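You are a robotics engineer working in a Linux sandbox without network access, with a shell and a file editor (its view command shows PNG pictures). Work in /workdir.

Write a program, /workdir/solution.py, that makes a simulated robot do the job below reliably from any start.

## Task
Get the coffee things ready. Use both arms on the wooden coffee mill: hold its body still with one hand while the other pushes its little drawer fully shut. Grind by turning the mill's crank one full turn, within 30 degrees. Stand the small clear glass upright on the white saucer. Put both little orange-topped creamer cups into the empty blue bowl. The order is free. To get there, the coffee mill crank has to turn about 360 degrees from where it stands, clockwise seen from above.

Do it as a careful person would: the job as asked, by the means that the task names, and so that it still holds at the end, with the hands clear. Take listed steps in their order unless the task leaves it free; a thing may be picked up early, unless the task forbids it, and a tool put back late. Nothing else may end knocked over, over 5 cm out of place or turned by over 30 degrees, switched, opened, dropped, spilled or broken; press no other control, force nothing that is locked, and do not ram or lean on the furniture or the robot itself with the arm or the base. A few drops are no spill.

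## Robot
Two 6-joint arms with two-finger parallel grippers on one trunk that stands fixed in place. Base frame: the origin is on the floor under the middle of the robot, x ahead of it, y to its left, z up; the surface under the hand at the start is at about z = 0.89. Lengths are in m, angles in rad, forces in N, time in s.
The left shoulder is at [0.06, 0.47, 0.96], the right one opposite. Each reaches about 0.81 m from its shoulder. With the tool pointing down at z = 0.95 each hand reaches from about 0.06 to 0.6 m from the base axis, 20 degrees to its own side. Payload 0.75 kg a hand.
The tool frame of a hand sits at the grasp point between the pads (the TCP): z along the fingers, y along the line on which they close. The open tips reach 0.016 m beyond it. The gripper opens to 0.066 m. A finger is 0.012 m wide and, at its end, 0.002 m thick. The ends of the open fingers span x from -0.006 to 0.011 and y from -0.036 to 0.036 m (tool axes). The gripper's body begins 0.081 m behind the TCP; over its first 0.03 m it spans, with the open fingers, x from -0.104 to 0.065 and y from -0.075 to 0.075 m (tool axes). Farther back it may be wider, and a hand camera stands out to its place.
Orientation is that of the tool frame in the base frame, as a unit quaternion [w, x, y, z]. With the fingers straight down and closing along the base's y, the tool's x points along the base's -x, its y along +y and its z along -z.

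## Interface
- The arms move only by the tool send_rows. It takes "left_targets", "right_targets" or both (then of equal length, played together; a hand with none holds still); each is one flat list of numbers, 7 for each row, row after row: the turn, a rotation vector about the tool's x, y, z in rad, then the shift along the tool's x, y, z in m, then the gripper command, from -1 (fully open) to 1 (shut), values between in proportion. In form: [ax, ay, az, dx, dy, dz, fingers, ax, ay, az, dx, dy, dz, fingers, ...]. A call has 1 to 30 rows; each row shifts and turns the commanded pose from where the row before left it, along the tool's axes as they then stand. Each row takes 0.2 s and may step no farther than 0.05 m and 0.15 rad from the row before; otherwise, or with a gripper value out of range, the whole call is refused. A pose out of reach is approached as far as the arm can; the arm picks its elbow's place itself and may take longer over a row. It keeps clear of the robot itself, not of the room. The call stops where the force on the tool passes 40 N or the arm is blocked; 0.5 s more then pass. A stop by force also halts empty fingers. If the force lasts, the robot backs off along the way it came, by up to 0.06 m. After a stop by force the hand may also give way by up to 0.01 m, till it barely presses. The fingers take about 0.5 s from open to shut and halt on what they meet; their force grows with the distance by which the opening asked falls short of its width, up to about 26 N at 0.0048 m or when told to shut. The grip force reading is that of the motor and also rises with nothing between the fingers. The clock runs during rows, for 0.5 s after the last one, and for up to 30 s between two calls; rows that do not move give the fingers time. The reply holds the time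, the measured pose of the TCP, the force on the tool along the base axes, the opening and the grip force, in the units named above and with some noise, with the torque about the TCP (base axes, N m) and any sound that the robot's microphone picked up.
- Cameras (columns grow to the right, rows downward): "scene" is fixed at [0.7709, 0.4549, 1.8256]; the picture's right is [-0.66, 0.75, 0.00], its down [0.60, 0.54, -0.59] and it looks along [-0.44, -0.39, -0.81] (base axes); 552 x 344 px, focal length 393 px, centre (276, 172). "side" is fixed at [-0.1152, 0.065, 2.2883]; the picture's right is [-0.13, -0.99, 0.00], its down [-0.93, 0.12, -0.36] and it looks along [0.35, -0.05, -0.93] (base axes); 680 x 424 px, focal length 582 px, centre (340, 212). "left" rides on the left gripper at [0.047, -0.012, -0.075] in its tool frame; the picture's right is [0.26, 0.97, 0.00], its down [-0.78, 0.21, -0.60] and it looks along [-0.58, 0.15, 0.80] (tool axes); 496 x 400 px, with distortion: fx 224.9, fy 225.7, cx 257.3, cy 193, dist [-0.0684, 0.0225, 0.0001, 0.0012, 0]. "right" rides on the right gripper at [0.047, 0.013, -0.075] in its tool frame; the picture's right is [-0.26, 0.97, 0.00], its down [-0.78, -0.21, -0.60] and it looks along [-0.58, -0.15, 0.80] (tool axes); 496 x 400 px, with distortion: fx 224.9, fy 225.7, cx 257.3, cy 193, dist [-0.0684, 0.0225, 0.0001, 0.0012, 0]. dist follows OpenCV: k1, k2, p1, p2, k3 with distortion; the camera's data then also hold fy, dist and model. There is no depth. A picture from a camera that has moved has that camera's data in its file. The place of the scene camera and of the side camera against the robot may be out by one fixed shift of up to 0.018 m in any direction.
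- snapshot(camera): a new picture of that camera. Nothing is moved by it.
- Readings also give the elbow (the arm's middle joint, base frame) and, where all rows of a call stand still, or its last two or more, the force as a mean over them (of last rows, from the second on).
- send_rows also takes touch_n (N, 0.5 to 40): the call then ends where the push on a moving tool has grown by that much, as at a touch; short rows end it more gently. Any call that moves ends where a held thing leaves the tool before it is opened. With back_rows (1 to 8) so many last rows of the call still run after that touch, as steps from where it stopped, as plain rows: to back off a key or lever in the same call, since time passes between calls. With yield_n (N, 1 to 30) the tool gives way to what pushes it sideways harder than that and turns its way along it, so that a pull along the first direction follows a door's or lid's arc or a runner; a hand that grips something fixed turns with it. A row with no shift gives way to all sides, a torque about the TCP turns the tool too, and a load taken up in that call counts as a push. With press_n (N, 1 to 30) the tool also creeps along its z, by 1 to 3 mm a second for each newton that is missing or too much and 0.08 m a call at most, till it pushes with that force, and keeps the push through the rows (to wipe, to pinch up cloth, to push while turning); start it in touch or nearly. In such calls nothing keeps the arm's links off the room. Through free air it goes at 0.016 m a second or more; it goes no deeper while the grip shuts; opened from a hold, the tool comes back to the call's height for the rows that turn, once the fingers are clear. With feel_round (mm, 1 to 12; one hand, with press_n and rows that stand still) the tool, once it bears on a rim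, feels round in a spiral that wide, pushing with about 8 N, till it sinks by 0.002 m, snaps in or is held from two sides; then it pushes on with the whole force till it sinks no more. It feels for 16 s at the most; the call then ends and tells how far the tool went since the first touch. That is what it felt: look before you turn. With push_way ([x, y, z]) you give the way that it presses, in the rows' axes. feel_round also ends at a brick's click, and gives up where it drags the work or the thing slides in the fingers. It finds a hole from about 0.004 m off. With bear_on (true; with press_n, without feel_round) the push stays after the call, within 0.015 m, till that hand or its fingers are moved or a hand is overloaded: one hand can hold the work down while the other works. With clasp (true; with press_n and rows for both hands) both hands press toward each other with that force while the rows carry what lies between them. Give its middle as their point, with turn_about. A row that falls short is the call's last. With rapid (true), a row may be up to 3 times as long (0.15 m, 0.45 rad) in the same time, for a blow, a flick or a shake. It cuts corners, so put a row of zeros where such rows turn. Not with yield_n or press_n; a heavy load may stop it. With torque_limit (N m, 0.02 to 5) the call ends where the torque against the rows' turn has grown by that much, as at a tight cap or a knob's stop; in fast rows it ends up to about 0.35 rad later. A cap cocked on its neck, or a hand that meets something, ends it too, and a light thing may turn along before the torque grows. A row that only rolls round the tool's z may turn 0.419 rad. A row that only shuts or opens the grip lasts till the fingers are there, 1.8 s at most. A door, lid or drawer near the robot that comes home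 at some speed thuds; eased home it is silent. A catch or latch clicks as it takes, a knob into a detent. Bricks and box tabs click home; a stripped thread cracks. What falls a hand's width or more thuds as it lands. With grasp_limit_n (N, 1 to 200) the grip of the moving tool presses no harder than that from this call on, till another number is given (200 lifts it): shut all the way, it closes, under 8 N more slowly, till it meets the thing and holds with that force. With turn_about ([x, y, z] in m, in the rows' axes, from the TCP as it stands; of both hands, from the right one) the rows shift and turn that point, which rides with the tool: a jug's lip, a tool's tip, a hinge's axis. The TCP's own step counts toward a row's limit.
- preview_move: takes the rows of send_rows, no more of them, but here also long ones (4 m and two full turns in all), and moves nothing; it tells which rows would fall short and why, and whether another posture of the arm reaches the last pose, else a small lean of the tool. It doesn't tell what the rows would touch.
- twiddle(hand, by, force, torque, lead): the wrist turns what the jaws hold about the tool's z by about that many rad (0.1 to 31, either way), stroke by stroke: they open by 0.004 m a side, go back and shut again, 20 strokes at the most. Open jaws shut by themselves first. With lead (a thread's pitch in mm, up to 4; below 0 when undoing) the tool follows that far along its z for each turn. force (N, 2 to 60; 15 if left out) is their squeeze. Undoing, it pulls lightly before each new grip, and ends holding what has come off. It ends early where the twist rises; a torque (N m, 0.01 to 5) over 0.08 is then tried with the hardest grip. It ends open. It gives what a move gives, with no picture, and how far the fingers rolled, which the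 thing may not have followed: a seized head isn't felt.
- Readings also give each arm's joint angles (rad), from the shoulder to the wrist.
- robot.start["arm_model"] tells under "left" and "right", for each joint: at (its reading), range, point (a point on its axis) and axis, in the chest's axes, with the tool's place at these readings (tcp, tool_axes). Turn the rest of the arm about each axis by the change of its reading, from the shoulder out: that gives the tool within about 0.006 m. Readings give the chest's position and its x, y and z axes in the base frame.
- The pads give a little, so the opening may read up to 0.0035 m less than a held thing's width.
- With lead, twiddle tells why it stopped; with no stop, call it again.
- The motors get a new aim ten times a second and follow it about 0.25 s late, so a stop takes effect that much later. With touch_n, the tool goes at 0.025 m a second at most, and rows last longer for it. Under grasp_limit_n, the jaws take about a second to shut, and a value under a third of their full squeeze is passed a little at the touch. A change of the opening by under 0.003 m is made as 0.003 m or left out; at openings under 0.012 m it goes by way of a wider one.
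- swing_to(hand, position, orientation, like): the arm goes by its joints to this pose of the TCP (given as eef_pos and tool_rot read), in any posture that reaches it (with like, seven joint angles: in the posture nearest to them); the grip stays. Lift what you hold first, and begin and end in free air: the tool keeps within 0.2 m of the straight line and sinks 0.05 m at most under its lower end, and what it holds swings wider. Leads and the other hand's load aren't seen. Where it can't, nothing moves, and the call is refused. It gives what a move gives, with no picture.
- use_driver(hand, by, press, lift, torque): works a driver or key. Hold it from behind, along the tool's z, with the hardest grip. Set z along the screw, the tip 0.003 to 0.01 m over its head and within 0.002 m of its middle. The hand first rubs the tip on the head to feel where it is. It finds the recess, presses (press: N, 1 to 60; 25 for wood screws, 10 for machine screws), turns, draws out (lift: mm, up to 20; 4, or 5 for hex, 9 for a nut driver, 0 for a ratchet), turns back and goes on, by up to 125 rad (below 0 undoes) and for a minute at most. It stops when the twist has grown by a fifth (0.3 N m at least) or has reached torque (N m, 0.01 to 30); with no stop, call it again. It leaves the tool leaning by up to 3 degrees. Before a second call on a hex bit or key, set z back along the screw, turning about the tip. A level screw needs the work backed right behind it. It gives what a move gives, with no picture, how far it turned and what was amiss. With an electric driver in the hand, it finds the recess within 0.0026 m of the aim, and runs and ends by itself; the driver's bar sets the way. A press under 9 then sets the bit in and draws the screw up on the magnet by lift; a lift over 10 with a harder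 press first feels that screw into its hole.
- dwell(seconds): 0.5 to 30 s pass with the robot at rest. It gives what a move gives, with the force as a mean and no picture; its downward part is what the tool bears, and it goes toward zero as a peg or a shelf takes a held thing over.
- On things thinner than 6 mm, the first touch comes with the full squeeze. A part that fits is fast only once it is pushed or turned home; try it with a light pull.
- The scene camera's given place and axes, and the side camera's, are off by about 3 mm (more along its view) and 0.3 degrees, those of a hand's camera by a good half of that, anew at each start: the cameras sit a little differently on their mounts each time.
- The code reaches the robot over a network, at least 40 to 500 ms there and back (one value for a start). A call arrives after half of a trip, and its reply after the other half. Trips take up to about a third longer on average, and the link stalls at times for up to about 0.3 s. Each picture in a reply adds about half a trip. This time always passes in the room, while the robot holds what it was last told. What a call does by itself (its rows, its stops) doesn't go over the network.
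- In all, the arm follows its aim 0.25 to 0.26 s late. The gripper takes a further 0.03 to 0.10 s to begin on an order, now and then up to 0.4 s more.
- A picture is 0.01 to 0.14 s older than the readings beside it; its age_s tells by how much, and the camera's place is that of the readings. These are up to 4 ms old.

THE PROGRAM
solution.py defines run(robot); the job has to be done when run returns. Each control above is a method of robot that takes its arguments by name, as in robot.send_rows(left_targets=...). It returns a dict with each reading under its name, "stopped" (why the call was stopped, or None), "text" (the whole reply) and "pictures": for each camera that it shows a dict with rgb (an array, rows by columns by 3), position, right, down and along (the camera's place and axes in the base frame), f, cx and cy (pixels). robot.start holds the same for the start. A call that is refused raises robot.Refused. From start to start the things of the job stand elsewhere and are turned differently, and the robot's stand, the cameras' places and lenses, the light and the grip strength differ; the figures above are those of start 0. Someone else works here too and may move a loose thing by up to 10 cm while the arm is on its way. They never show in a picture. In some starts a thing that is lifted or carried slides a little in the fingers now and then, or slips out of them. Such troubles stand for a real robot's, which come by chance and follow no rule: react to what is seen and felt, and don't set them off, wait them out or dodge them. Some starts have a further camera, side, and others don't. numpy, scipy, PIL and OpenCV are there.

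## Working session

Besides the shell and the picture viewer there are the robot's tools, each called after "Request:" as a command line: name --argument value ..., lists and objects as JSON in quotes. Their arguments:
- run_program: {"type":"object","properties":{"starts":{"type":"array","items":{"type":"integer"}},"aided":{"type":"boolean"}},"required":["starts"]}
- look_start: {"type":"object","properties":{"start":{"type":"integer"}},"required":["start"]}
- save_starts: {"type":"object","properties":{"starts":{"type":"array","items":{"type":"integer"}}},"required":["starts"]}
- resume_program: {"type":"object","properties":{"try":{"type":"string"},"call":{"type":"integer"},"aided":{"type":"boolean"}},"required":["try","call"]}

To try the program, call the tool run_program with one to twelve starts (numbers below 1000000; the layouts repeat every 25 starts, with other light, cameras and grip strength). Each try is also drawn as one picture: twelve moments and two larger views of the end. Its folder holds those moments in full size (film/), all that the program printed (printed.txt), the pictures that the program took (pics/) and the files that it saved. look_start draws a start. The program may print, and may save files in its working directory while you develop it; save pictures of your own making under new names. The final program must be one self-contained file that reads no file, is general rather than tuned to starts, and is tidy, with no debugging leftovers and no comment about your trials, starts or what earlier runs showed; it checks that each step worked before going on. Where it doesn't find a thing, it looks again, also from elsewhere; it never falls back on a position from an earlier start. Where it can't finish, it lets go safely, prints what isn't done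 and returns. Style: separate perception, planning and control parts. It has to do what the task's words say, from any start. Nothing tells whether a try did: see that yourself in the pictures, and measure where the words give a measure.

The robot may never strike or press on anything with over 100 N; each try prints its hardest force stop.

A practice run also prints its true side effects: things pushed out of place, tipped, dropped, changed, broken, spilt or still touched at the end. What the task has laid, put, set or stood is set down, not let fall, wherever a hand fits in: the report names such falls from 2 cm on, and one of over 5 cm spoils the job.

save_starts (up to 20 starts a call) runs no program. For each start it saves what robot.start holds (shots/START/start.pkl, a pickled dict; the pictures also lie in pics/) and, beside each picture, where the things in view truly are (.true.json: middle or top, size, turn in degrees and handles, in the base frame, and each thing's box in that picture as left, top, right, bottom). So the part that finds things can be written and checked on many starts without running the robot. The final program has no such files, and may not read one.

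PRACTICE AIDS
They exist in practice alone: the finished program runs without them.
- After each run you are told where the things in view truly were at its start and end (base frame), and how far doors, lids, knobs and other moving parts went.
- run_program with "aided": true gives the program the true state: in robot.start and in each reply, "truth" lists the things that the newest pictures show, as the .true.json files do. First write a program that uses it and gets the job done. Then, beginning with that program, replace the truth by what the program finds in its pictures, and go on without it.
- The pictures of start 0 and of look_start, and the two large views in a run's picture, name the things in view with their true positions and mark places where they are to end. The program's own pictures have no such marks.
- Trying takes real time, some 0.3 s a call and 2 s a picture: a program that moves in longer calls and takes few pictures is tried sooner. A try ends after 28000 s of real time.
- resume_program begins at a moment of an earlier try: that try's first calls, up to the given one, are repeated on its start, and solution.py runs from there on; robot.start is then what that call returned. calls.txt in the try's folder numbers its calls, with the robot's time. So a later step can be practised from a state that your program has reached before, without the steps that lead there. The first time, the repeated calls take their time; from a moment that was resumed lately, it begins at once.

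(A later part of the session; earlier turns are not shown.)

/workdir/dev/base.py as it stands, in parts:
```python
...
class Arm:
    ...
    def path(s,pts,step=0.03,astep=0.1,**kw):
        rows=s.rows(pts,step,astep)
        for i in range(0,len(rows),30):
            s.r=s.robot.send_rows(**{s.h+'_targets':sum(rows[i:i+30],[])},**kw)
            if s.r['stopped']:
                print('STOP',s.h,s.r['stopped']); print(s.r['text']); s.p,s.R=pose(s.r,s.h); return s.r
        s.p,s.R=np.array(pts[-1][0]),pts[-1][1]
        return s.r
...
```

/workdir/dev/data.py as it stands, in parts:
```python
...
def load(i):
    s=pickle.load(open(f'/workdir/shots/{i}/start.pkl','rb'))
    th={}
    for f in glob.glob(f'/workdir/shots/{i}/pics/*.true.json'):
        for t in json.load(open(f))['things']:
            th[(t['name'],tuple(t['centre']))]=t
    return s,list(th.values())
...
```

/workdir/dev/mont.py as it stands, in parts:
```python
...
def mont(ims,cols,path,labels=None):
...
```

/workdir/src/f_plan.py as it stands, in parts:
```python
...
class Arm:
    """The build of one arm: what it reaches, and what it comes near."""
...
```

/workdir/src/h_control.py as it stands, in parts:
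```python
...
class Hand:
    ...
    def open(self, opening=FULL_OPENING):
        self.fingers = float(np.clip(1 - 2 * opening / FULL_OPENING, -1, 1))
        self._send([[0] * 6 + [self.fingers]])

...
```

```bash
cd /workdir && cat src/f_plan.py src/h_control.py
```

```text
# ======================================================================================
# Planning: poses, reach and room
# ======================================================================================

FULL_OPENING = 0.066
FINGERTIPS = 0.016
ROOM = 0.025  # the gap that plans try to keep between the arm and the things


@dataclass(frozen=True)
class Pose:
    """A pose of the TCP. The fingers close along a level line and point `tilt` away from
    straight down, toward the heading `yaw`."""
    position: np.ndarray
    yaw: float
    tilt: float

    @cached_property
    def axes(self):
        level, down = np.sin(self.tilt), np.cos(self.tilt)
        ahead = heading(self.yaw)
        return np.column_stack([-down * ahead - level * UP, heading(self.yaw + np.pi / 2), level * ahead - down * UP])

    def points(self, local):
        return local @ self.axes.T + self.position

    def shifted(self, shift):
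        return replace(self, position=self.position + shift)

    def backed(self, distance):
        return self.shifted(-distance * self.axes[:, 2])

    def steps_to(self, goal, step, angle):
        """Evenly spaced poses from just after this one up to the goal."""
        way, swing, tip = goal.position - self.position, wrap(goal.yaw - self.yaw), goal.tilt - self.tilt
        count = int(max(np.linalg.norm(way) / step, np.hypot(swing, tip) / angle)) + 1
        return [Pose(self.position + way * share, self.yaw + swing * share, self.tilt + tip * share)
                for share in np.arange(1, count + 1) / count]


def filled(xs, ys, zs, spacing=0.014):
    return block(*(np.linspace(low, high, int((high - low) / spacing) + 2) for low, high in (xs, ys, zs)))


@lru_cache(maxsize=None)
def hand_points(opening):
    """Points all over the hand, in the tool's frame: rail, mount, camera and fingers."""
    parts = [filled((-0.022, 0.022), (-0.075, 0.075), (-0.111, -0.07)),
             filled((-0.104, -0.03), (-0.028, 0.028), (-0.12, -0.078)),
             filled((0.03, 0.065), (-0.024, 0.024), (-0.1, -0.083)),
             filled((0.04, 0.057), (-0.024, 0.024), (-0.075, -0.068))]
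    for z in np.linspace(-0.066, FINGERTIPS, 9):
        width = np.interp(z, (-0.066, -0.036, FINGERTIPS), (0.019, 0.016, 0.0065))
        inner, outer = opening / 2, opening / 2 + np.interp(z, (-0.036, FINGERTIPS), (0.034, 0.002))
        parts.append(block((-width, 0, width), (-outer, -inner, inner, outer), (z,)))
    return np.vstack(parts)


@dataclass(frozen=True)
class Solid:
    """An upright obstacle: a rectangle (`half`, turned by `yaw`) grown by a radius that may
    change from its bottom to its top. With no rectangle it is a cylinder or a cone."""
    foot: np.ndarray
    heights: tuple
    radii: tuple = (0.0, 0.0)
    half: tuple = (0.0, 0.0)
    yaw: float = 0.0

    def distances(self, points):
        local = points - self.foot
        cos, sin = np.cos(self.yaw), np.sin(self.yaw)
        x = np.abs(local[:, 0] * cos + local[:, 1] * sin) - self.half[0]
        y = np.abs(local[:, 1] * cos - local[:, 0] * sin) - self.half[1]
        aside = outside_by(x, y) - np.interp(local[:, 2], self.heights, self.radii)
        return outside_by(aside, np.maximum(self.heights[0] - local[:, 2], local[:, 2] - self.heights[1]))


def outside_by(a, b):
    """The signed distance from a corner, given those from its two faces."""
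    return np.hypot(np.maximum(a, 0), np.maximum(b, 0)) + np.minimum(np.maximum(a, b), 0)


TABLE = Solid(TABLE_Z * UP, (-0.5, -0.01), half=(3, 3))


def pillar(foot, radius, height):
    return Solid(foot, (-0.1, height), (radius, radius))


def mill_solids(mill):
    """The mill without its crank."""
    front = DRAWER_FRONT + mill.drawer
    return [Solid(mill.foot, (-0.1, MILL_TOP), half=(0.066, 0.066), yaw=mill.yaw),
            Solid(mill.point(front / 2, 0, 0), (-0.1, 0.066), half=(front / 2, 0.048), yaw=mill.yaw),
            Solid(mill.point(front + 0.01, 0, 0), (0.03, 0.052), (0.011, 0.011), (0.005, 0), mill.yaw),
            Solid(mill.foot, (MILL_TOP, 0.146), (0.028, 0.05)),
            Solid(mill.point(POST_X / 2, 0, 0), (0.168, 0.179), (0.005, 0.005), (-POST_X / 2, 0), mill.yaw)]


def crank_solids(mill):
    """The crank's arm and its knob."""
    middle = (mill.foot + mill.knob()) / 2
    return [Solid(np.append(middle[:2], mill.foot[2]), (0.18, 0.2), (0.007, 0.007), (CRANK_RADIUS / 2, 0), mill.crank),
            Solid(mill.knob(), (-0.03, 0.014), (0.013, 0.013))]


class Arm:
    """The build of one arm: what it reaches, and what it comes near."""

    def __init__(self, start, side):
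        model = start["arm_model"][side]
        shoulder, elbow, wrist = np.array(model["point"])[[1, 3, 5]]
        self.shoulder = shoulder + start["chest position"]
        self.upper, self.fore = np.linalg.norm(elbow - shoulder), np.linalg.norm(wrist - elbow)
        self.hand = np.linalg.norm(model["tcp"] - wrist)
        self.longest = self.upper + self.fore - 0.008

    def bearing(self, point):
        return np.arctan2(point[1] - self.shoulder[1], point[0] - self.shoulder[0])

    def to_wrist(self, pose):
        return pose.position - self.hand * pose.axes[:, 2] - self.shoulder

    def within_reach(self, pose):
        """The pose, drawn toward the shoulder if it lies too far out."""
        wrist = self.to_wrist(pose)
        level = np.hypot(wrist[0], wrist[1])
        excess = level - np.sqrt(max(self.longest ** 2 - wrist[2] ** 2, 0.01))
        return pose.shifted(-max(excess, 0) / level * wrist * [1, 1, 0])

    def forearm(self, pose):
        """The way from the elbow, which stands up, to the wrist."""
        wrist = self.to_wrist(pose)
        stretch = np.linalg.norm(wrist)
        droop = np.arccos(np.clip((stretch ** 2 + self.fore ** 2 - self.upper ** 2) / (2 * stretch * self.fore), -1, 1))
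        slope = np.arcsin(wrist[2] / stretch) - droop
        return np.cos(slope) * heading(np.arctan2(wrist[1], wrist[0])) + np.sin(slope) * UP

    def elbow(self, pose):
        """The elbow's place, from the shoulder."""
        return self.to_wrist(pose) - self.fore * self.forearm(pose)

    def strain(self, pose):
        """How awkward a pose is: near full stretch, cramped, or with a straight wrist."""
        wrist = self.to_wrist(pose)
        stretch, level = np.linalg.norm(wrist), np.hypot(wrist[0], wrist[1])
        bend = np.arccos(np.clip(self.forearm(pose) @ pose.axes[:, 2], -1, 1))
        if stretch > self.longest or stretch < 0.17 or level < 0.07 or bend > 1.9:
            return np.inf
        return (0.4 * ramp(stretch, self.longest - 0.025, self.longest) ** 2 + 0.5 * ramp(level, 0.16, 0.07) ** 2
                + 0.5 * ramp(stretch, 0.23, 0.17) ** 2 + ramp(bend, 0.4, 0.0) ** 2)

    def gaps(self, pose, local_points, solids):
        """For each solid, how near the hand (with its load) and the forearm come to it."""
        wrist = self.shoulder + self.to_wrist(pose)
        links = np.vstack([wrist + np.outer(np.linspace(0, 0.08, 4), pose.axes[:, 2]),
                           wrist - np.outer(np.linspace(0.03, self.fore, 8), self.forearm(pose))])
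        points = np.vstack([links, pose.points(local_points)])
        girth = np.where(np.arange(len(points)) < len(links), 0.035, 0)
        return np.array([(solid.distances(points) - girth).min() for solid in solids])

    def cost(self, poses, opening, solids):
        """The cost of passing through these poses; infinite if one is out of reach or collides."""
        strain = max(self.strain(pose) for pose in poses)
        if np.isinf(strain):
            return strain
        return strain + crowding(np.min([self.gaps(pose, hand_points(opening), solids) for pose in poses], axis=0))


def crowding(gaps):
    return np.inf if gaps.min() < -0.004 else float((np.maximum(1 - gaps / ROOM, 0) ** 2).sum())


def cheapest(options):
    """The best of some (cost, plan) pairs, or (infinity, None)."""
    cost, plan = min(options, key=lambda option: option[0], default=(np.inf, None))
    return cost, plan if np.isfinite(cost) else None


def plan_route(arm, start, goal, local_points, solids):
    """Poses that lead from the start to the goal clear of the solids: straight if there is room,
    else higher up or round by the side."""
    way = goal.position - start.position
    aside = heading(np.arctan2(way[1], way[0]) + np.pi / 2)
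    ends = [arm.gaps(pose, local_points, solids) for pose in (start, goal)]
    wanted = np.minimum(ROOM, np.minimum(*ends) - 0.002)

    def rated(corners):
        corners = [start] + [arm.within_reach(pose) for pose in corners] + [goal]
        legs = list(zip(corners, corners[1:]))
        gaps = np.min([arm.gaps(pose, local_points, solids) for a, b in legs for pose in a.steps_to(b, 0.025, 0.2)], 0)
        length = sum(np.linalg.norm(b.position - a.position) for a, b in legs)
        return length + 30 * np.maximum(wanted - gaps, 0).sum(), corners[1:]

    straight = rated([])
    if straight[0] <= np.linalg.norm(way) + 1e-6:
        return straight[1]
    options = [straight]
    for rise in (0.0, 0.04, 0.09, 0.16, 0.25):
        height = max(start.position[2], goal.position[2]) + rise
        if rise and height > TABLE_Z + 0.42:
            break
        first, last = (pose.shifted((height - pose.position[2]) * UP) for pose in (start, goal))
        middle = Pose((first.position + last.position) / 2, start.yaw + wrap(goal.yaw - start.yaw) / 2,
                      (start.tilt + goal.tilt) / 2)
        options += [rated([first, middle.shifted(detour * aside), last]) for detour in (0, -0.06, 0.06, -0.13, 0.13)]
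    return cheapest(options)[1]


def degrees(first, last, step):
    return np.radians(np.arange(first, last + 1, step))


def viewpoint(point, yaw, tilt, distance):
    """The pose whose camera has the point this far off, in the clear part of its picture."""
    pose = Pose(point, yaw, tilt)
    return pose.shifted(-pose.axes @ (np.array([0.047, 0, -0.075]) + distance * np.array([-0.33, 0, 0.94])))


def plan_look(arm, point, distance, solids, yaw=None, tilt=0.35):
    """A viewpoint for the point, as near to the wished yaw and tilt as reach and room allow."""
    yaw = arm.bearing(point) if yaw is None else yaw
    options = []
    for swing, lean, back in product(degrees(-45, 45, 15), degrees(-10, 60, 10), (0, 0.04, 0.08)):
        pose = viewpoint(point, yaw + swing, lean, distance + back)
        preference = 0.5 * swing ** 2 + 0.5 * (lean - tilt) ** 2 + 4 * back
        options.append((preference + arm.cost([pose, pose.shifted(-0.015 * UP)], FULL_OPENING, solids), pose))
    return cheapest(options)[1]
# ======================================================================================
# Control: one hand
# ======================================================================================

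class Setback(Exception):
    """A step went wrong in a way that calls for another look and another try."""


class Slack:
    """The soft shoulder and elbow stay behind their commands: by their load, and by their
    friction against the way they last turned. This adds as much to each command."""

    def __init__(self, arm, pose):
        self.arm = arm
        self.angles = self._angles(pose)
        self.ways = np.zeros(2)

    def _angles(self, pose):
        """How far the upper arm is raised, and the forearm against it."""
        wrist = self.arm.to_wrist(pose)
        out = heading(np.arctan2(wrist[1], wrist[0]))
        upper, fore = (np.arctan2(link[2], link @ out) for link in (self.arm.elbow(pose), self.arm.forearm(pose)))
        return np.array([upper, fore - upper])

    def command(self, pose):
        """The position and axes to ask for, so that the hand comes to this pose next."""
        angles = self._angles(pose)
        self.ways = np.clip(self.ways + (angles - self.angles) / 0.002, -1, 1)
        self.angles = angles
        wrist = self.arm.to_wrist(pose)
        out = np.hypot(wrist[0], wrist[1])
        leads = np.radians([3.5 * out - 0.6, 0] + self.ways * [1.5 * out + 0.3, 0.5])
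        axis = heading(np.arctan2(wrist[1], wrist[0]) - np.pi / 2)
        lever = pose.position - self.arm.shoulder
        shift = np.cross(axis, leads[0] * lever + leads[1] * (lever - self.arm.elbow(pose)))
        return pose.position + shift, turn(axis * leads.sum()) @ pose.axes


class Hand:
    """Moves one hand and takes its pictures. `aim` is where it is meant to be, `pose` where it is."""

    def __init__(self, robot, side):
        self.robot, self.side = robot, side
        self.arm = Arm(robot.start, side)
        self.fingers = -1.0
        self._read(robot.start)
        self._start_afresh()
        self.slack = Slack(self.arm, self.pose)

    def _read(self, reply):
        w, *vector = reply[f"{self.side}_tool_rot"]
        self.axes = Rotation.from_quat([*vector, w]).as_matrix()
        yaw = np.arctan2(-self.axes[0, 1], self.axes[1, 1])
        tilt = np.arctan2(self.axes[:, 2] @ heading(yaw), -self.axes[2, 2])
        self.pose = Pose(np.array(reply[f"{self.side}_eef_pos"]), yaw, tilt)
        self.opening = reply[f"{self.side}_gripper_width"]

    def _start_afresh(self):
        self.aim, self._commanded = self.pose, (self.pose.position, self.axes)

    def _send(self, rows, **options):
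        reply = self.robot.send_rows(**{f"{self.side}_targets": [float(x) for row in rows for x in row]}, **options)
        self._read(reply)
        if reply["stopped"]:
            self._start_afresh()
            raise Setback(f"the {self.side} hand was stopped: {reply['stopped']}")

    def _rows_to(self, position, axes):
        start, start_axes = self._commanded
        self._commanded = position, axes
        rotation = Rotation.from_matrix(start_axes.T @ axes).as_rotvec()
        count = int(max(np.linalg.norm(rotation) / 0.145, np.linalg.norm(position - start) / 0.049)) + 1
        return [[*rotation / count, *(position - start) @ start_axes @ turn(rotation * row / count) / count, self.fingers]
                for row in range(count)]

    def follow(self, corners, step=0.035):
        """Goes through these poses, by this step in each row of 0.2 s."""
        rows = []
        for corner in corners:
            for pose in self.aim.steps_to(corner, step, min(4 * step, 0.12)):
                self.aim = self.arm.within_reach(pose)
                rows += self._rows_to(*self.slack.command(self.aim))
        for first in range(0, len(rows), 30):
            self._send(rows[first:first + 30])

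    def glide(self, goal, step=0.008):
        """Goes on to the goal, making up for the lag that the hand has now."""
        lag = np.clip(self.aim.position - self.pose.position, -0.012, 0.012)
        self.follow([goal.shifted(lag)], step)

    def settle(self, goal, tolerance=0.002):
        for _ in range(3):
            if np.linalg.norm(goal.position - self.pose.position) < tolerance:
                return
            self.glide(goal)

    def approach(self, goal, distance):
        """Lines up this far behind the goal and moves in along the fingers."""
        self.follow([goal.backed(distance)], 0.015)
        self.settle(goal.backed(distance))
        for left in np.linspace(distance, 0, int(distance / 0.02) + 2)[1:]:
            self.glide(goal.backed(left))

    def press(self, way, farthest, step=0.003):
        """Steps along a way until the hand no longer follows. False if it met nothing."""
        progress = [self.pose.position @ way]
        while progress[-1] - progress[0] < farthest and len(progress) * step < farthest + 0.02:
            self.follow([self.aim.shifted(step * way)])
            progress.append(self.pose.position @ way)
            if len(progress) > 2 and progress[-1] - progress[-3] < 0.7 * step:
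                return True
        return False

    def withdraw(self, distance, rise=0.0):
        """Draws back along the fingers, having first taken up the arm's slack."""
        here = replace(self.aim, position=self.pose.position + rise * UP)
        self.follow([here, here.backed(distance)], 0.012)

    def open(self, opening=FULL_OPENING):
        self.fingers = float(np.clip(1 - 2 * opening / FULL_OPENING, -1, 1))
        self._send([[0] * 6 + [self.fingers]])

    def shut(self, force):
        self.fingers = 1.0
        self._send([[0] * 6 + [self.fingers]], grasp_limit_n=force)

    def picture(self):
        return self.robot.snapshot(camera=self.side)["pictures"][self.side]
```

```bash
cd /workdir && cat dev/build.sh dev/hook.py dev/lib.py; cat dev/show.py dev/showlog.py
```

```text
#!/bin/bash
# build.sh [extra dev files...] : concatenates src/*.py and the extras into solution.py
cd /workdir
python - "$@" <<'P'
import glob,sys
parts=[open(f).read().strip('\n') for f in sorted(glob.glob('src/*.py'))+['dev/'+a for a in sys.argv[1:]]]
open('solution.py','w').write('\n\n\n'.join(parts)+'\n')
P
python -m py_compile solution.py && wc -l solution.py
import pickle
np.set_printoptions(precision=4,suppress=True,linewidth=170)
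QUIET=False; LOG=[]; TRUTH={}; LAST={}
class Spy:
    def __init__(s,robot):
        s._r=robot; s.start=robot.start; s.Refused=robot.Refused; s._note(robot.start); s.n=0
    def _note(s,r):
        if 'clock' in r: LAST.update({k:v for k,v in r.items() if k not in('pictures','arm_model')})
        if r.get('truth'):
            for n in {t['name'] for t in r['truth']}: TRUTH[n]=[t for t in r['truth'] if t['name']==n]
    def __getattr__(s,name):
        def call(**kw):
            r=getattr(s._r,name)(**kw); s._note(r); s.n+=1
            if name=='snapshot':
                c=kw['camera']; pic=dict(r['pictures'][c])
                LOG.append(dict(tag='%s %d'%(c,s.n),h=c,cam=c,pic=pic,r=dict(LAST),truth={k:list(v) for k,v in TRUTH.items()}))
            if r.get('stopped') and not QUIET: print('   !! stopped',s.n,r['stopped'])
            return r
        return call
def dump(robot): pickle.dump(dict(log=LOG,start=robot.start),open('log.pkl','wb'))
def true_foot(n,k=0): return np.array(TRUTH[n][k]['centre'][:2]+[TABLE_Z])
def brief(n): return [{k:v for k,v in t.items() if k not in('name','size','box','handles','axis','pivot','moves','shut_open')} for t in TRUTH.get(n,[])]
def show(h,tag=''): print('  ',tag,h.side,'t',LAST['clock'],'p',h.pose.position,'lag',((h.pose.position-h.aim.position)*1e3).round(1),'F',LAST[h.side+'_wrist_force'],'w',h.opening,LAST[h.side+'_grip_force'])
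import sys,glob,time,pickle; sys.path.insert(0,'/workdir/dev')
for _f in sorted(glob.glob('/workdir/src/*.py')): exec(compile(open(_f).read(),_f,'exec'))
from data import load,starts
from showlog import getlog,mont
np.set_printoptions(precision=4,suppress=True,linewidth=160)
def T(th,n): return [np.array(t['centre'][:2]+[.89]) for t in th if t['name']==n]
def overlay(view,items,sc=2,gamma=.7,crop=None):
    im=cv2.resize((255*np.clip((view.rgb-4)/255.,0,1)**gamma).astype(np.uint8),None,fx=sc,fy=sc,interpolation=cv2.INTER_CUBIC); allp=[]
    for model,place,skew,col in items:
        piv=view.position if view.tcp is None else view.tcp
        for o in model:
            parts=[(p-piv)@turn(skew)+piv for p in outline_corners(o,place)]
            px,_=outline_pixels(view,np.vstack(parts),trace(view,parts,3)); allp.append(px)
            for u in px: cv2.circle(im,tuple(np.round(np.clip((u+.5)*sc-.5,-1e4,1e4)*16).astype(int).tolist()),11,col,-1,cv2.LINE_AA,4)
    if crop:
        c=np.clip(np.vstack(allp).mean(0)*sc,0,np.array(im.shape[1::-1])).astype(int); im=np.pad(im,((crop,crop),(crop,crop),(0,0)))[c[1]+crop//2:c[1]+crop//2+crop,c[0]+crop//2:c[0]+crop//2+crop]
    return im
from scipy.spatial.transform import Rotation as Rot
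def hv(e):
    r=e['r'];h=e['h'];q=r[h+'_tool_rot'];R=Rot.from_quat([*q[1:],q[0]]).as_matrix();p=np.array(r[h+'_eef_pos'])
    return View(e['pic'],p,[f@R.T+p for f in finger_parts(r[h+'_gripper_width'])])
import sys,glob; sys.path.insert(0,'/workdir/dev')
from mont import mont
import cv2
# show.py run cols scale patterns...
run=glob.glob(f'/workdir/runs/{int(sys.argv[1]):03d}_*')[0]; cols=int(sys.argv[2]); sc=float(sys.argv[3])
fs=[]
for p in sys.argv[4:]: fs+=sorted(glob.glob(f'{run}/{p}.png'))
mont([cv2.resize(cv2.imread(f)[:,:,::-1],None,fx=sc,fy=sc,interpolation=cv2.INTER_AREA if sc<1 else cv2.INTER_CUBIC) for f in fs],cols,'/workdir/dev/m.png',[f.split('/')[-1][:-4] for f in fs])
import sys,glob,pickle; sys.path.insert(0,'/workdir/dev')
from mont import mont
import cv2
def getlog(n): return pickle.load(open(glob.glob(f'/workdir/runs/{int(n):03d}_*')[0]+'/log.pkl','rb'))
if __name__=='__main__':
    D=getlog(sys.argv[1])['log']; cols=int(sys.argv[2]); sc=float(sys.argv[3])
    idx=eval(sys.argv[4]) if len(sys.argv)>4 else range(len(D))
    mont([cv2.resize(D[i]['pic']['rgb'],None,fx=sc,fy=sc,interpolation=cv2.INTER_AREA if sc<1 else cv2.INTER_CUBIC) for i in idx],cols,'/workdir/dev/m.png',[f"{i} {D[i]['tag']}" for i in idx])
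```

```bash
cd /workdir && cat dev/e7.py dev/e6.py dev/t6.py dev/t11.py dev/data.py; ls runs; ls runs/009_start4 runs/009_start4/pics; python - <<'P'
import json
print(json.dumps(json.load(open('/workdir/shots/0/pics/000_side.true.json')))[:3000])
P
```

```text
def run(robot):
    robot=Spy(robot); rng=np.random.default_rng(int(abs(robot.start['pictures']['scene']['position'][0])*1e4)); D=[]
    for side,sg,zmin in (('left',1,.96),('right',-1,1.06)):
        h=Hand(robot,side); n=0
        def go(p,step):
            stop=0
            try: h.follow([p],step)
            except Setback: stop=1
            D.append([sg,step,level_distance(p.position,h.arm.shoulder),p.position[2],np.linalg.norm(h.arm.to_wrist(p)),*(h.pose.position-p.position)*1e3,np.linalg.norm(LAST[side+'_wrist_force']),stop,*h.slack.ways])
        while n<(12 if side=='left' else 8):
            b=sg*rng.uniform(0,.25); r=rng.uniform(.27,.76) if n%2 else rng.uniform(.62,.76)
            p=Pose(h.arm.shoulder*[1,1,0]+r*heading(b)+rng.uniform(zmin,1.15)*UP,b+rng.uniform(-.4,.4),rng.uniform(.2,1.15))
            if h.arm.strain(p)>.5: continue
            n+=1; go(p,.035)
            for k in range(3):
                d=[UP,-UP,p.axes[:,2],-p.axes[:,2],p.axes[:,1],-p.axes[:,1],heading(b),-heading(b)][rng.integers(8)]*rng.choice([.004,.01,.02])
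                for j in range(2):
                    q=h.aim.shifted(d)
                    if h.arm.strain(q)<1 and q.position[2]>zmin-.02: go(q,.008)
    D=np.array(D); np.save('D.npy',D)
    for sg in (1,-1):
      for lo,hi in ((.2,.5),(.5,.62),(.62,.8)):
        S=D[(D[:,0]==sg)&(D[:,2]>lo)&(D[:,2]<=hi)&(D[:,9]==0)]
        if len(S): print(sg,lo,len(S),'mean',S[:,5:8].mean(0).round(1),'sd',S[:,5:8].std(0).round(1),'max',np.abs(S[:,5:8]).max(0).round(1),'z up/down',[S[S[:,10]*w>.9,7].mean().round(1) for w in(1,-1) if (S[:,10]*w>.9).any()],'Fmax',S[:,8].max().round())
    print('stops',D[D[:,9]>0].round(3))
def run(robot):
    robot=Spy(robot); h=Hand(robot,'left'); bowl=true_foot('cereal bowl'); cups=[true_foot('creamer cup',k) for k in (0,1)]
    print('bowl',bowl,'cups',cups)
    far=level_distance(bowl,h.arm.shoulder)>.65
    tilt=np.radians(55 if far else 25); by=h.arm.bearing(bowl)
    for cup,off in zip(cups,(0.012,-0.04) if far else (0.027,-0.027)):
        yaw=h.arm.bearing(cup)
        h.travel([viewpoint(cup+.042*UP,yaw,.35,.17)]); h.picture()
        g=Pose(cup+.03*UP,yaw,tilt)
        h.travel([g.backed(.07)]); h.picture(); h.approach(g,.05); show(h,'at cup'); h.picture()
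        h.shut(8); show(h,'grip'); print(brief('creamer cup'))
        p=Pose(bowl+off*heading(by)+.039*UP,by,tilt)
        h.travel([g.shifted(.075*UP)],.015); show(h,'lifted'); print(brief('creamer cup'))
        h.travel([p.shifted(.066*UP-.1*heading(by))],.025); show(h,'pre'); h.picture()
        h.travel([p.shifted(.066*UP)],.02); show(h,'over'); h.picture()
        h.follow([p.shifted(.045*UP)],.01); show(h,'down'); h.glide(p.shifted(.03*UP)); show(h,'down')
        prog=[]
        for k in range(16):
            h.follow([h.aim.shifted(-.003*UP)]); prog.append(h.pose.position[2]); show(h,'step')
            if len(prog)>3 and prog[-4]-prog[-1]<.003: break
        print(brief('creamer cup'),brief('cereal bowl')); h.picture()
        h.open(.062); print(brief('creamer cup')); h.withdraw(.08,.005); show(h,'back'); print(brief('creamer cup'),brief('cereal bowl'))
        h.travel([h.arm.within_reach(viewpoint(bowl+.05*UP,by,.6 if far else .2,.2))]); h.picture()
    dump(robot)
from lib import *
from scipy.spatial.transform import Rotation as Rot
D=getlog(4); th=D['start']['truth']
print([t for t in th if 'crank' in t['name']])
m=D['start']['arm_model']['left']; print(m)
def hv(e):
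    r=e['r'];h=e['h'];q=r[h+'_tool_rot'];R=Rot.from_quat([*q[1:],q[0]]).as_matrix();p=np.array(r[h+'_eef_pos'])
    return View(e['pic'],p,[f@R.T+p for f in finger_parts(r[h+'_gripper_width'])])
ims=[]
for i,e in enumerate(D['log']):
    v=hv(e); t0=time.time()
    if e['tag']=='mill':
        tr=T(th,'hand coffee mill')[0]; pl=Place(tr,np.radians(120),.06,np.radians(210)); M=MILL; sp=[.03,.03,.008,.1,.01,0]
    else:
        n,M={'glass':('small glass',GLASS),'saucer':('saucer',SAUCER),'bowl':('cereal bowl',BOWL)}[e['tag']]
        tr=T(th,n)[0]; pl=Place(tr); sp=[.03,.03,.008,0,0,0]
    G=table_grid((tr[0]-.04,tr[0]+.04),(tr[1]-.04,tr[1]+.04),.003); s=scan(v,M,pl,G)
    f=fit(v,M,replace(pl,foot=G[s.argmax()]),sp,skew_spread=.04)
    items=[(M,f.place,f.skew,(0,255,0))]; ex=''
    if M is MILL:
        k=fit(v,KNOB,f.place,[0,0,0,0,0,.2],f.skew); k2=fit(v,KNOB,k.place,[.01,.01,.01,0,0,0],f.skew); items.append((KNOB,k2.place,k2.skew,(0,255,255)))
        ex='crank %.1f %.2f'%(np.degrees(k.place.crank),k.support),((k2.place.knob()-k.place.knob())*1e3).round(1),round(k2.support,2)
    print(i,e['tag'],'%.2f'%s.max(),((f.place.foot-tr)*1e3).round(1),'yaw %.1f dr %.1f'%(np.degrees(f.place.yaw),f.place.drawer*1e3),np.degrees(f.skew).round(1),'sup %.2f seen %.2f t %.2f'%(f.support,f.seen,time.time()-t0),*ex)
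    ims.append(overlay(v,items,1,crop=300))
mont(ims,5,'m.png',range(25))
from lib import *
t0=time.time(); R={}
for i in starts()[int(sys.argv[1])::2]:
  s,th=load(i); tr=T(th,'hand coffee mill')[0]
  for cams in (('scene',),('scene','side')):
    V=[View(s['pictures'][c]) for c in cams]; m=find_mill(V)
    if m is None or level_distance(m.foot,tr)>.035 or abs(wrap(m.yaw-np.radians(120)))>.05: print(i,cams,'mill',m); continue
    for v in V:
        for p in outline_corners(MILL[0],m): v.hide(p,1)
    taken=[(m.foot,.09)]
    for n,M,k,r in [('cereal bowl',BOWL,1,.09),('saucer',SAUCER,1,.09),('creamer cup',CUP,2,.05),('small glass',GLASS,1,.05)]:
        F=find_round(V,M,k+1,taken); tr_=T(th,n)
        d=[min(level_distance(f,t) for t in tr_) for f,_ in F]
        taken+=[(f,r) for f,_ in F[:k]]
        R.setdefault((n,len(cams)),[]).append((max(d[:k]),F[k-1][1],F[k][1] if len(F)>k else 0))
        if max(d[:k])>.035 or (len(F)>k and F[k][1]>F[k-1][1]-.08): print(i,len(cams),n,[(f[:2].round(2).tolist(),round(float(s),2),round(x,3)) for (f,s),x in zip(F,d)])
print(time.time()-t0)
for c in R: print(c,np.percentile(R[c],[0,10,50,90,100],axis=0).round(3).T.tolist())
import pickle, json, glob, os, numpy as np
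def load(i):
    s=pickle.load(open(f'/workdir/shots/{i}/start.pkl','rb'))
    th={}
    for f in glob.glob(f'/workdir/shots/{i}/pics/*.true.json'):
        for t in json.load(open(f))['things']:
            th[(t['name'],tuple(t['centre']))]=t
    return s,list(th.values())
def starts():
    return sorted(int(d) for d in os.listdir('/workdir/shots'))
003_start0
004_start0
005_start0
006_start4
007_start4
009_start3
009_start4
010_start1
010_start8
011_start12
011_start20
011_start8
012_start20
012_start8
runs/009_start4:
calls.txt
film
film.png
log.pkl
pics
printed.txt
solution.py

runs/009_start4/pics:
000_left.json
000_left.png
000_right.json
000_right.png
000_scene.json
000_scene.png
000_side.json
000_side.png
002_left.json
002_left.png
004_left.json
004_left.png
011_left.json
011_left.png
016_left.json
016_left.png
019_left.json
019_left.png
042_left.json
042_left.png
047_left.json
047_left.png
049_left.json
049_left.png
051_left.json
051_left.png
058_left.json
058_left.png
064_left.json
064_left.png
066_left.json
066_left.png
088_left.json
088_left.png
093_left.json
093_left.png
{"time_s": 0.0, "things": [{"name": "hand coffee mill", "centre": [0.45, -0.005, 0.981], "size": [0.14, 0.14, 0.183], "yaw": -150.0, "tilt": 0, "foot_top_z": [0.89, 1.073], "box": [294, 145, 369, 229]}, {"name": "coffee mill drawer", "centre": [0.416, 0.054, 0.924], "handles": [[0.381, 0.114, 0.932]], "moves": "slides", "axis": [-0.5, 0.87, 0.0], "now": 0.06, "shut_open": [0.0, 0.08], "box": [283, 184, 325, 230]}, {"name": "coffee mill crank", "centre": [0.4, -0.034, 1.103], "handles": [[0.385, -0.043, 1.113]], "moves": "turns", "axis": [0.0, 0.0, -1.0], "pivot": [0.45, -0.005, 1.073], "now": -0.0, "shut_open": [0.0, 360.0], "box": [326, 157, 357, 189]}, {"name": "small glass", "centre": [0.381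, -0.38, 0.935], "size": [0.06, 0.06, 0.09], "yaw": 81.0, "tilt": 0, "foot_top_z": [0.89, 0.98], "box": [470, 175, 500, 209]}, {"name": "saucer", "centre": [0.502, -0.236, 0.902], "size": [0.14, 0.14, 0.023], "yaw": -28.0, "tilt": 0, "foot_top_z": [0.89, 0.913], "box": [390, 138, 444, 187]}, {"name": "creamer cup", "centre": [0.408, 0.245, 0.911], "size": [0.052, 0.052, 0.042], "yaw": 146.0, "tilt": 0, "foot_top_z": [0.89, 0.932], "box": [223, 205, 244, 228]}, {"name": "cereal bowl", "centre": [0.596, 0.251, 0.92], "size": [0.144, 0.144, 0.059], "yaw": -22.0, "tilt": 0, "foot_top_z": [0.89, 0.949], "box": [197, 120, 253, 171]}, {"name": "creamer cup", "centre": [0.337, 0.357, 0.911], "size": [0.052, 0.052, 0.042], "yaw": -107.0, "tilt": 0, "foot_top_z": [0.89, 0.932], "box": [178, 238, 200, 260]}, {"name": "basting brush", "centre": [0.565, -0.586, 0.897], "size": [0.188, 0.03, 0.014], "yaw": 90.0, "tilt": 0, "foot_top_z": [0.89, 0.904], "box": [504, 122, 557, 137]}]}
```

View /workdir/start0/pics/000_scene.png

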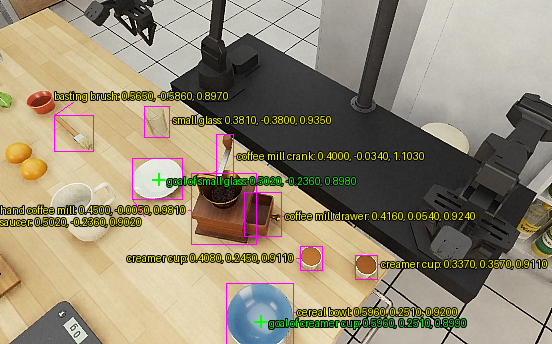

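View /workdir/start0/pics/000_side.png

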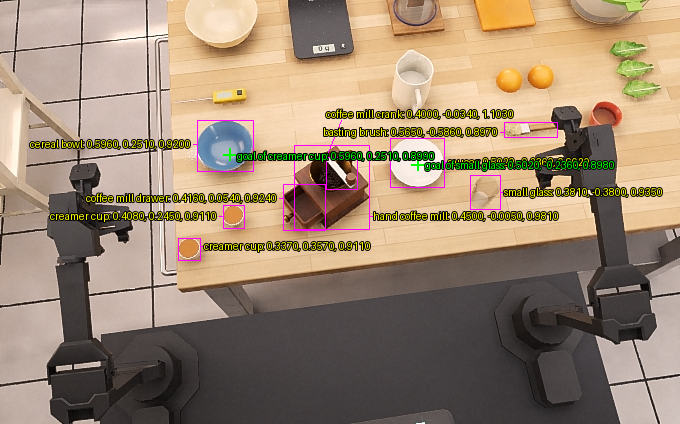

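```bash
cd /workdir/dev && python - <<'P'
from lib import *
import collections
job={'hand coffee mill','coffee mill drawer','coffee mill crank','small glass','saucer','creamer cup','cereal bowl'}
D=collections.defaultdict(list)
for i in range(25):
    s,th=load(i)
    for t in th:
        if t['name'] not in job: D[t['name']].append([*t['centre'][:2],*t.get('size',[0,0,0])])
for n,v in D.items():
    v=np.array(v); print(n,len(v),v.min(0)[:2],v.max(0)[:2],v[0,2:])
s,_=load(0); a=Arm(s,'left'); print(a.upper,a.fore,a.hand,a.longest, s['arm_model']['left']['range'])
P
sed -n 1,200p /workdir/runs/009_start4/printed.txt | grep -v step | cut -c1-260 | tail -12; python - <<'P'
import sys; sys.path.insert(0,'/workdir/dev')
from lib import *
ims=[load(i)[0]['pictures']['side']['rgb'][20:330,100:620] for i in (1,3,6,9,11,17,22,23)]
mont(ims,3,'/workdir/dev/m.png',(1,3,6,9,11,17,22,23))
P
```

```text
basting brush 23 [ 0.565 -0.636] [ 0.615 -0.386] [0.188 0.03  0.014]
coffee mill hopper 4 [ 0.402 -0.105] [0.5   0.037] [0.1   0.1   0.051]
oil dish 14 [ 0.565 -0.71 ] [ 0.615 -0.56 ] [0.08  0.08  0.037]
cream jug 1 [ 0.646 -0.35 ] [ 0.646 -0.35 ] [0.1   0.149 0.13 ]
0.3058809899290899 0.2999743655714601 0.1997057335180941 0.59785535550055 [[-3.05433, 3.05433], [-1.81514, 1.22173], [0.0, 0.0], [0.03491, 3.10669], [-3.05433, 3.05433], [-1.8326, 2.19911], [-3.05433, 3.05433]]
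   grip left t 59.4 p [0.3425 0.2833 0.9181] lag [1.6 1.  3.1] F [-4.3, 3.3, 1.9] w 0.0456 8.7
[{'centre': [0.618, 0.173, 0.921], 'yaw': -44.0, 'tilt': 16, 'foot_top_z': [0.893, 0.95]}, {'centre': [0.337, 0.277, 0.911], 'yaw': -152.0, 'tilt': 1, 'foot_top_z': [0.89, 0.933]}]
   lifted left t 61.4 p [0.3415 0.2855 0.9918] lag [ -0.5   2.5 -11.5] F [1.0, -1.3, -10.8] w 0.0446 5.3
[{'centre': [0.618, 0.173, 0.921], 'yaw': -44.0, 'tilt': 16, 'foot_top_z': [0.893, 0.95]}, {'centre': [0.338, 0.283, 0.989], 'yaw': -151.0, 'tilt': 4, 'foot_top_z': [0.965, 1.012]}]
   pre left t 64.1 p [0.4856 0.2484 1.0083] lag [-2.7  0.9 -1.5] F [-15.4, 7.4, -5.8] w 0.0435 8.2
   over left t 66.4 p [0.5745 0.2024 1.0127] lag [-2.5  1.  -3. ] F [-21.2, 10.2, -7.6] w 0.0435 7.9
   down left t 68.6 p [0.5767 0.2012 0.9764] lag [-0.3 -0.2  2.4] F [3.2, -2.6, 7.6] w 0.0435 7.6
   down left t 70.0 p [0.5775 0.2011 0.9604] lag [ 0.1 -0.6  3.8] F [3.7, -2.7, 6.1] w 0.0435 8.0
[{'centre': [0.611, 0.176, 0.94], 'yaw': -54.0, 'tilt': 7, 'foot_top_z': [0.916, 0.965]}, {'centre': [0.572, 0.196, 0.926], 'yaw': -143.0, 'tilt': 10, 'foot_top_z': [0.899, 0.954]}] [{'centre': [0.591, 0.187, 0.929], 'yaw': -162.0, 'tilt': 21, 'foot_top_z': [0
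[{'centre': [0.608, 0.179, 0.931], 'yaw': -56.0, 'tilt': 13, 'foot_top_z': [0.903, 0.96]}, {'centre': [0.569, 0.201, 0.927], 'yaw': -145.0, 'tilt': 36, 'foot_top_z': [0.893, 0.961]}]
   back left t 90.4 p [0.5558 0.22   0.9994] lag [  3.6  -0.1 -19.2] F [21.1, -10.6, 1.8] w 0.0618 0.1
[{'centre': [0.607, 0.169, 0.918], 'yaw': -65.0, 'tilt': 4, 'foot_top_z': [0.895, 0.942]}, {'centre': [0.574, 0.198, 0.927], 'yaw': -156.0, 'tilt': 24, 'foot_top_z': [0.894, 0.959]}] [{'centre': [0.593, 0.18, 0.92], 'yaw': -170.0, 'tilt': 0, 'foot_top_z': [0.8
```

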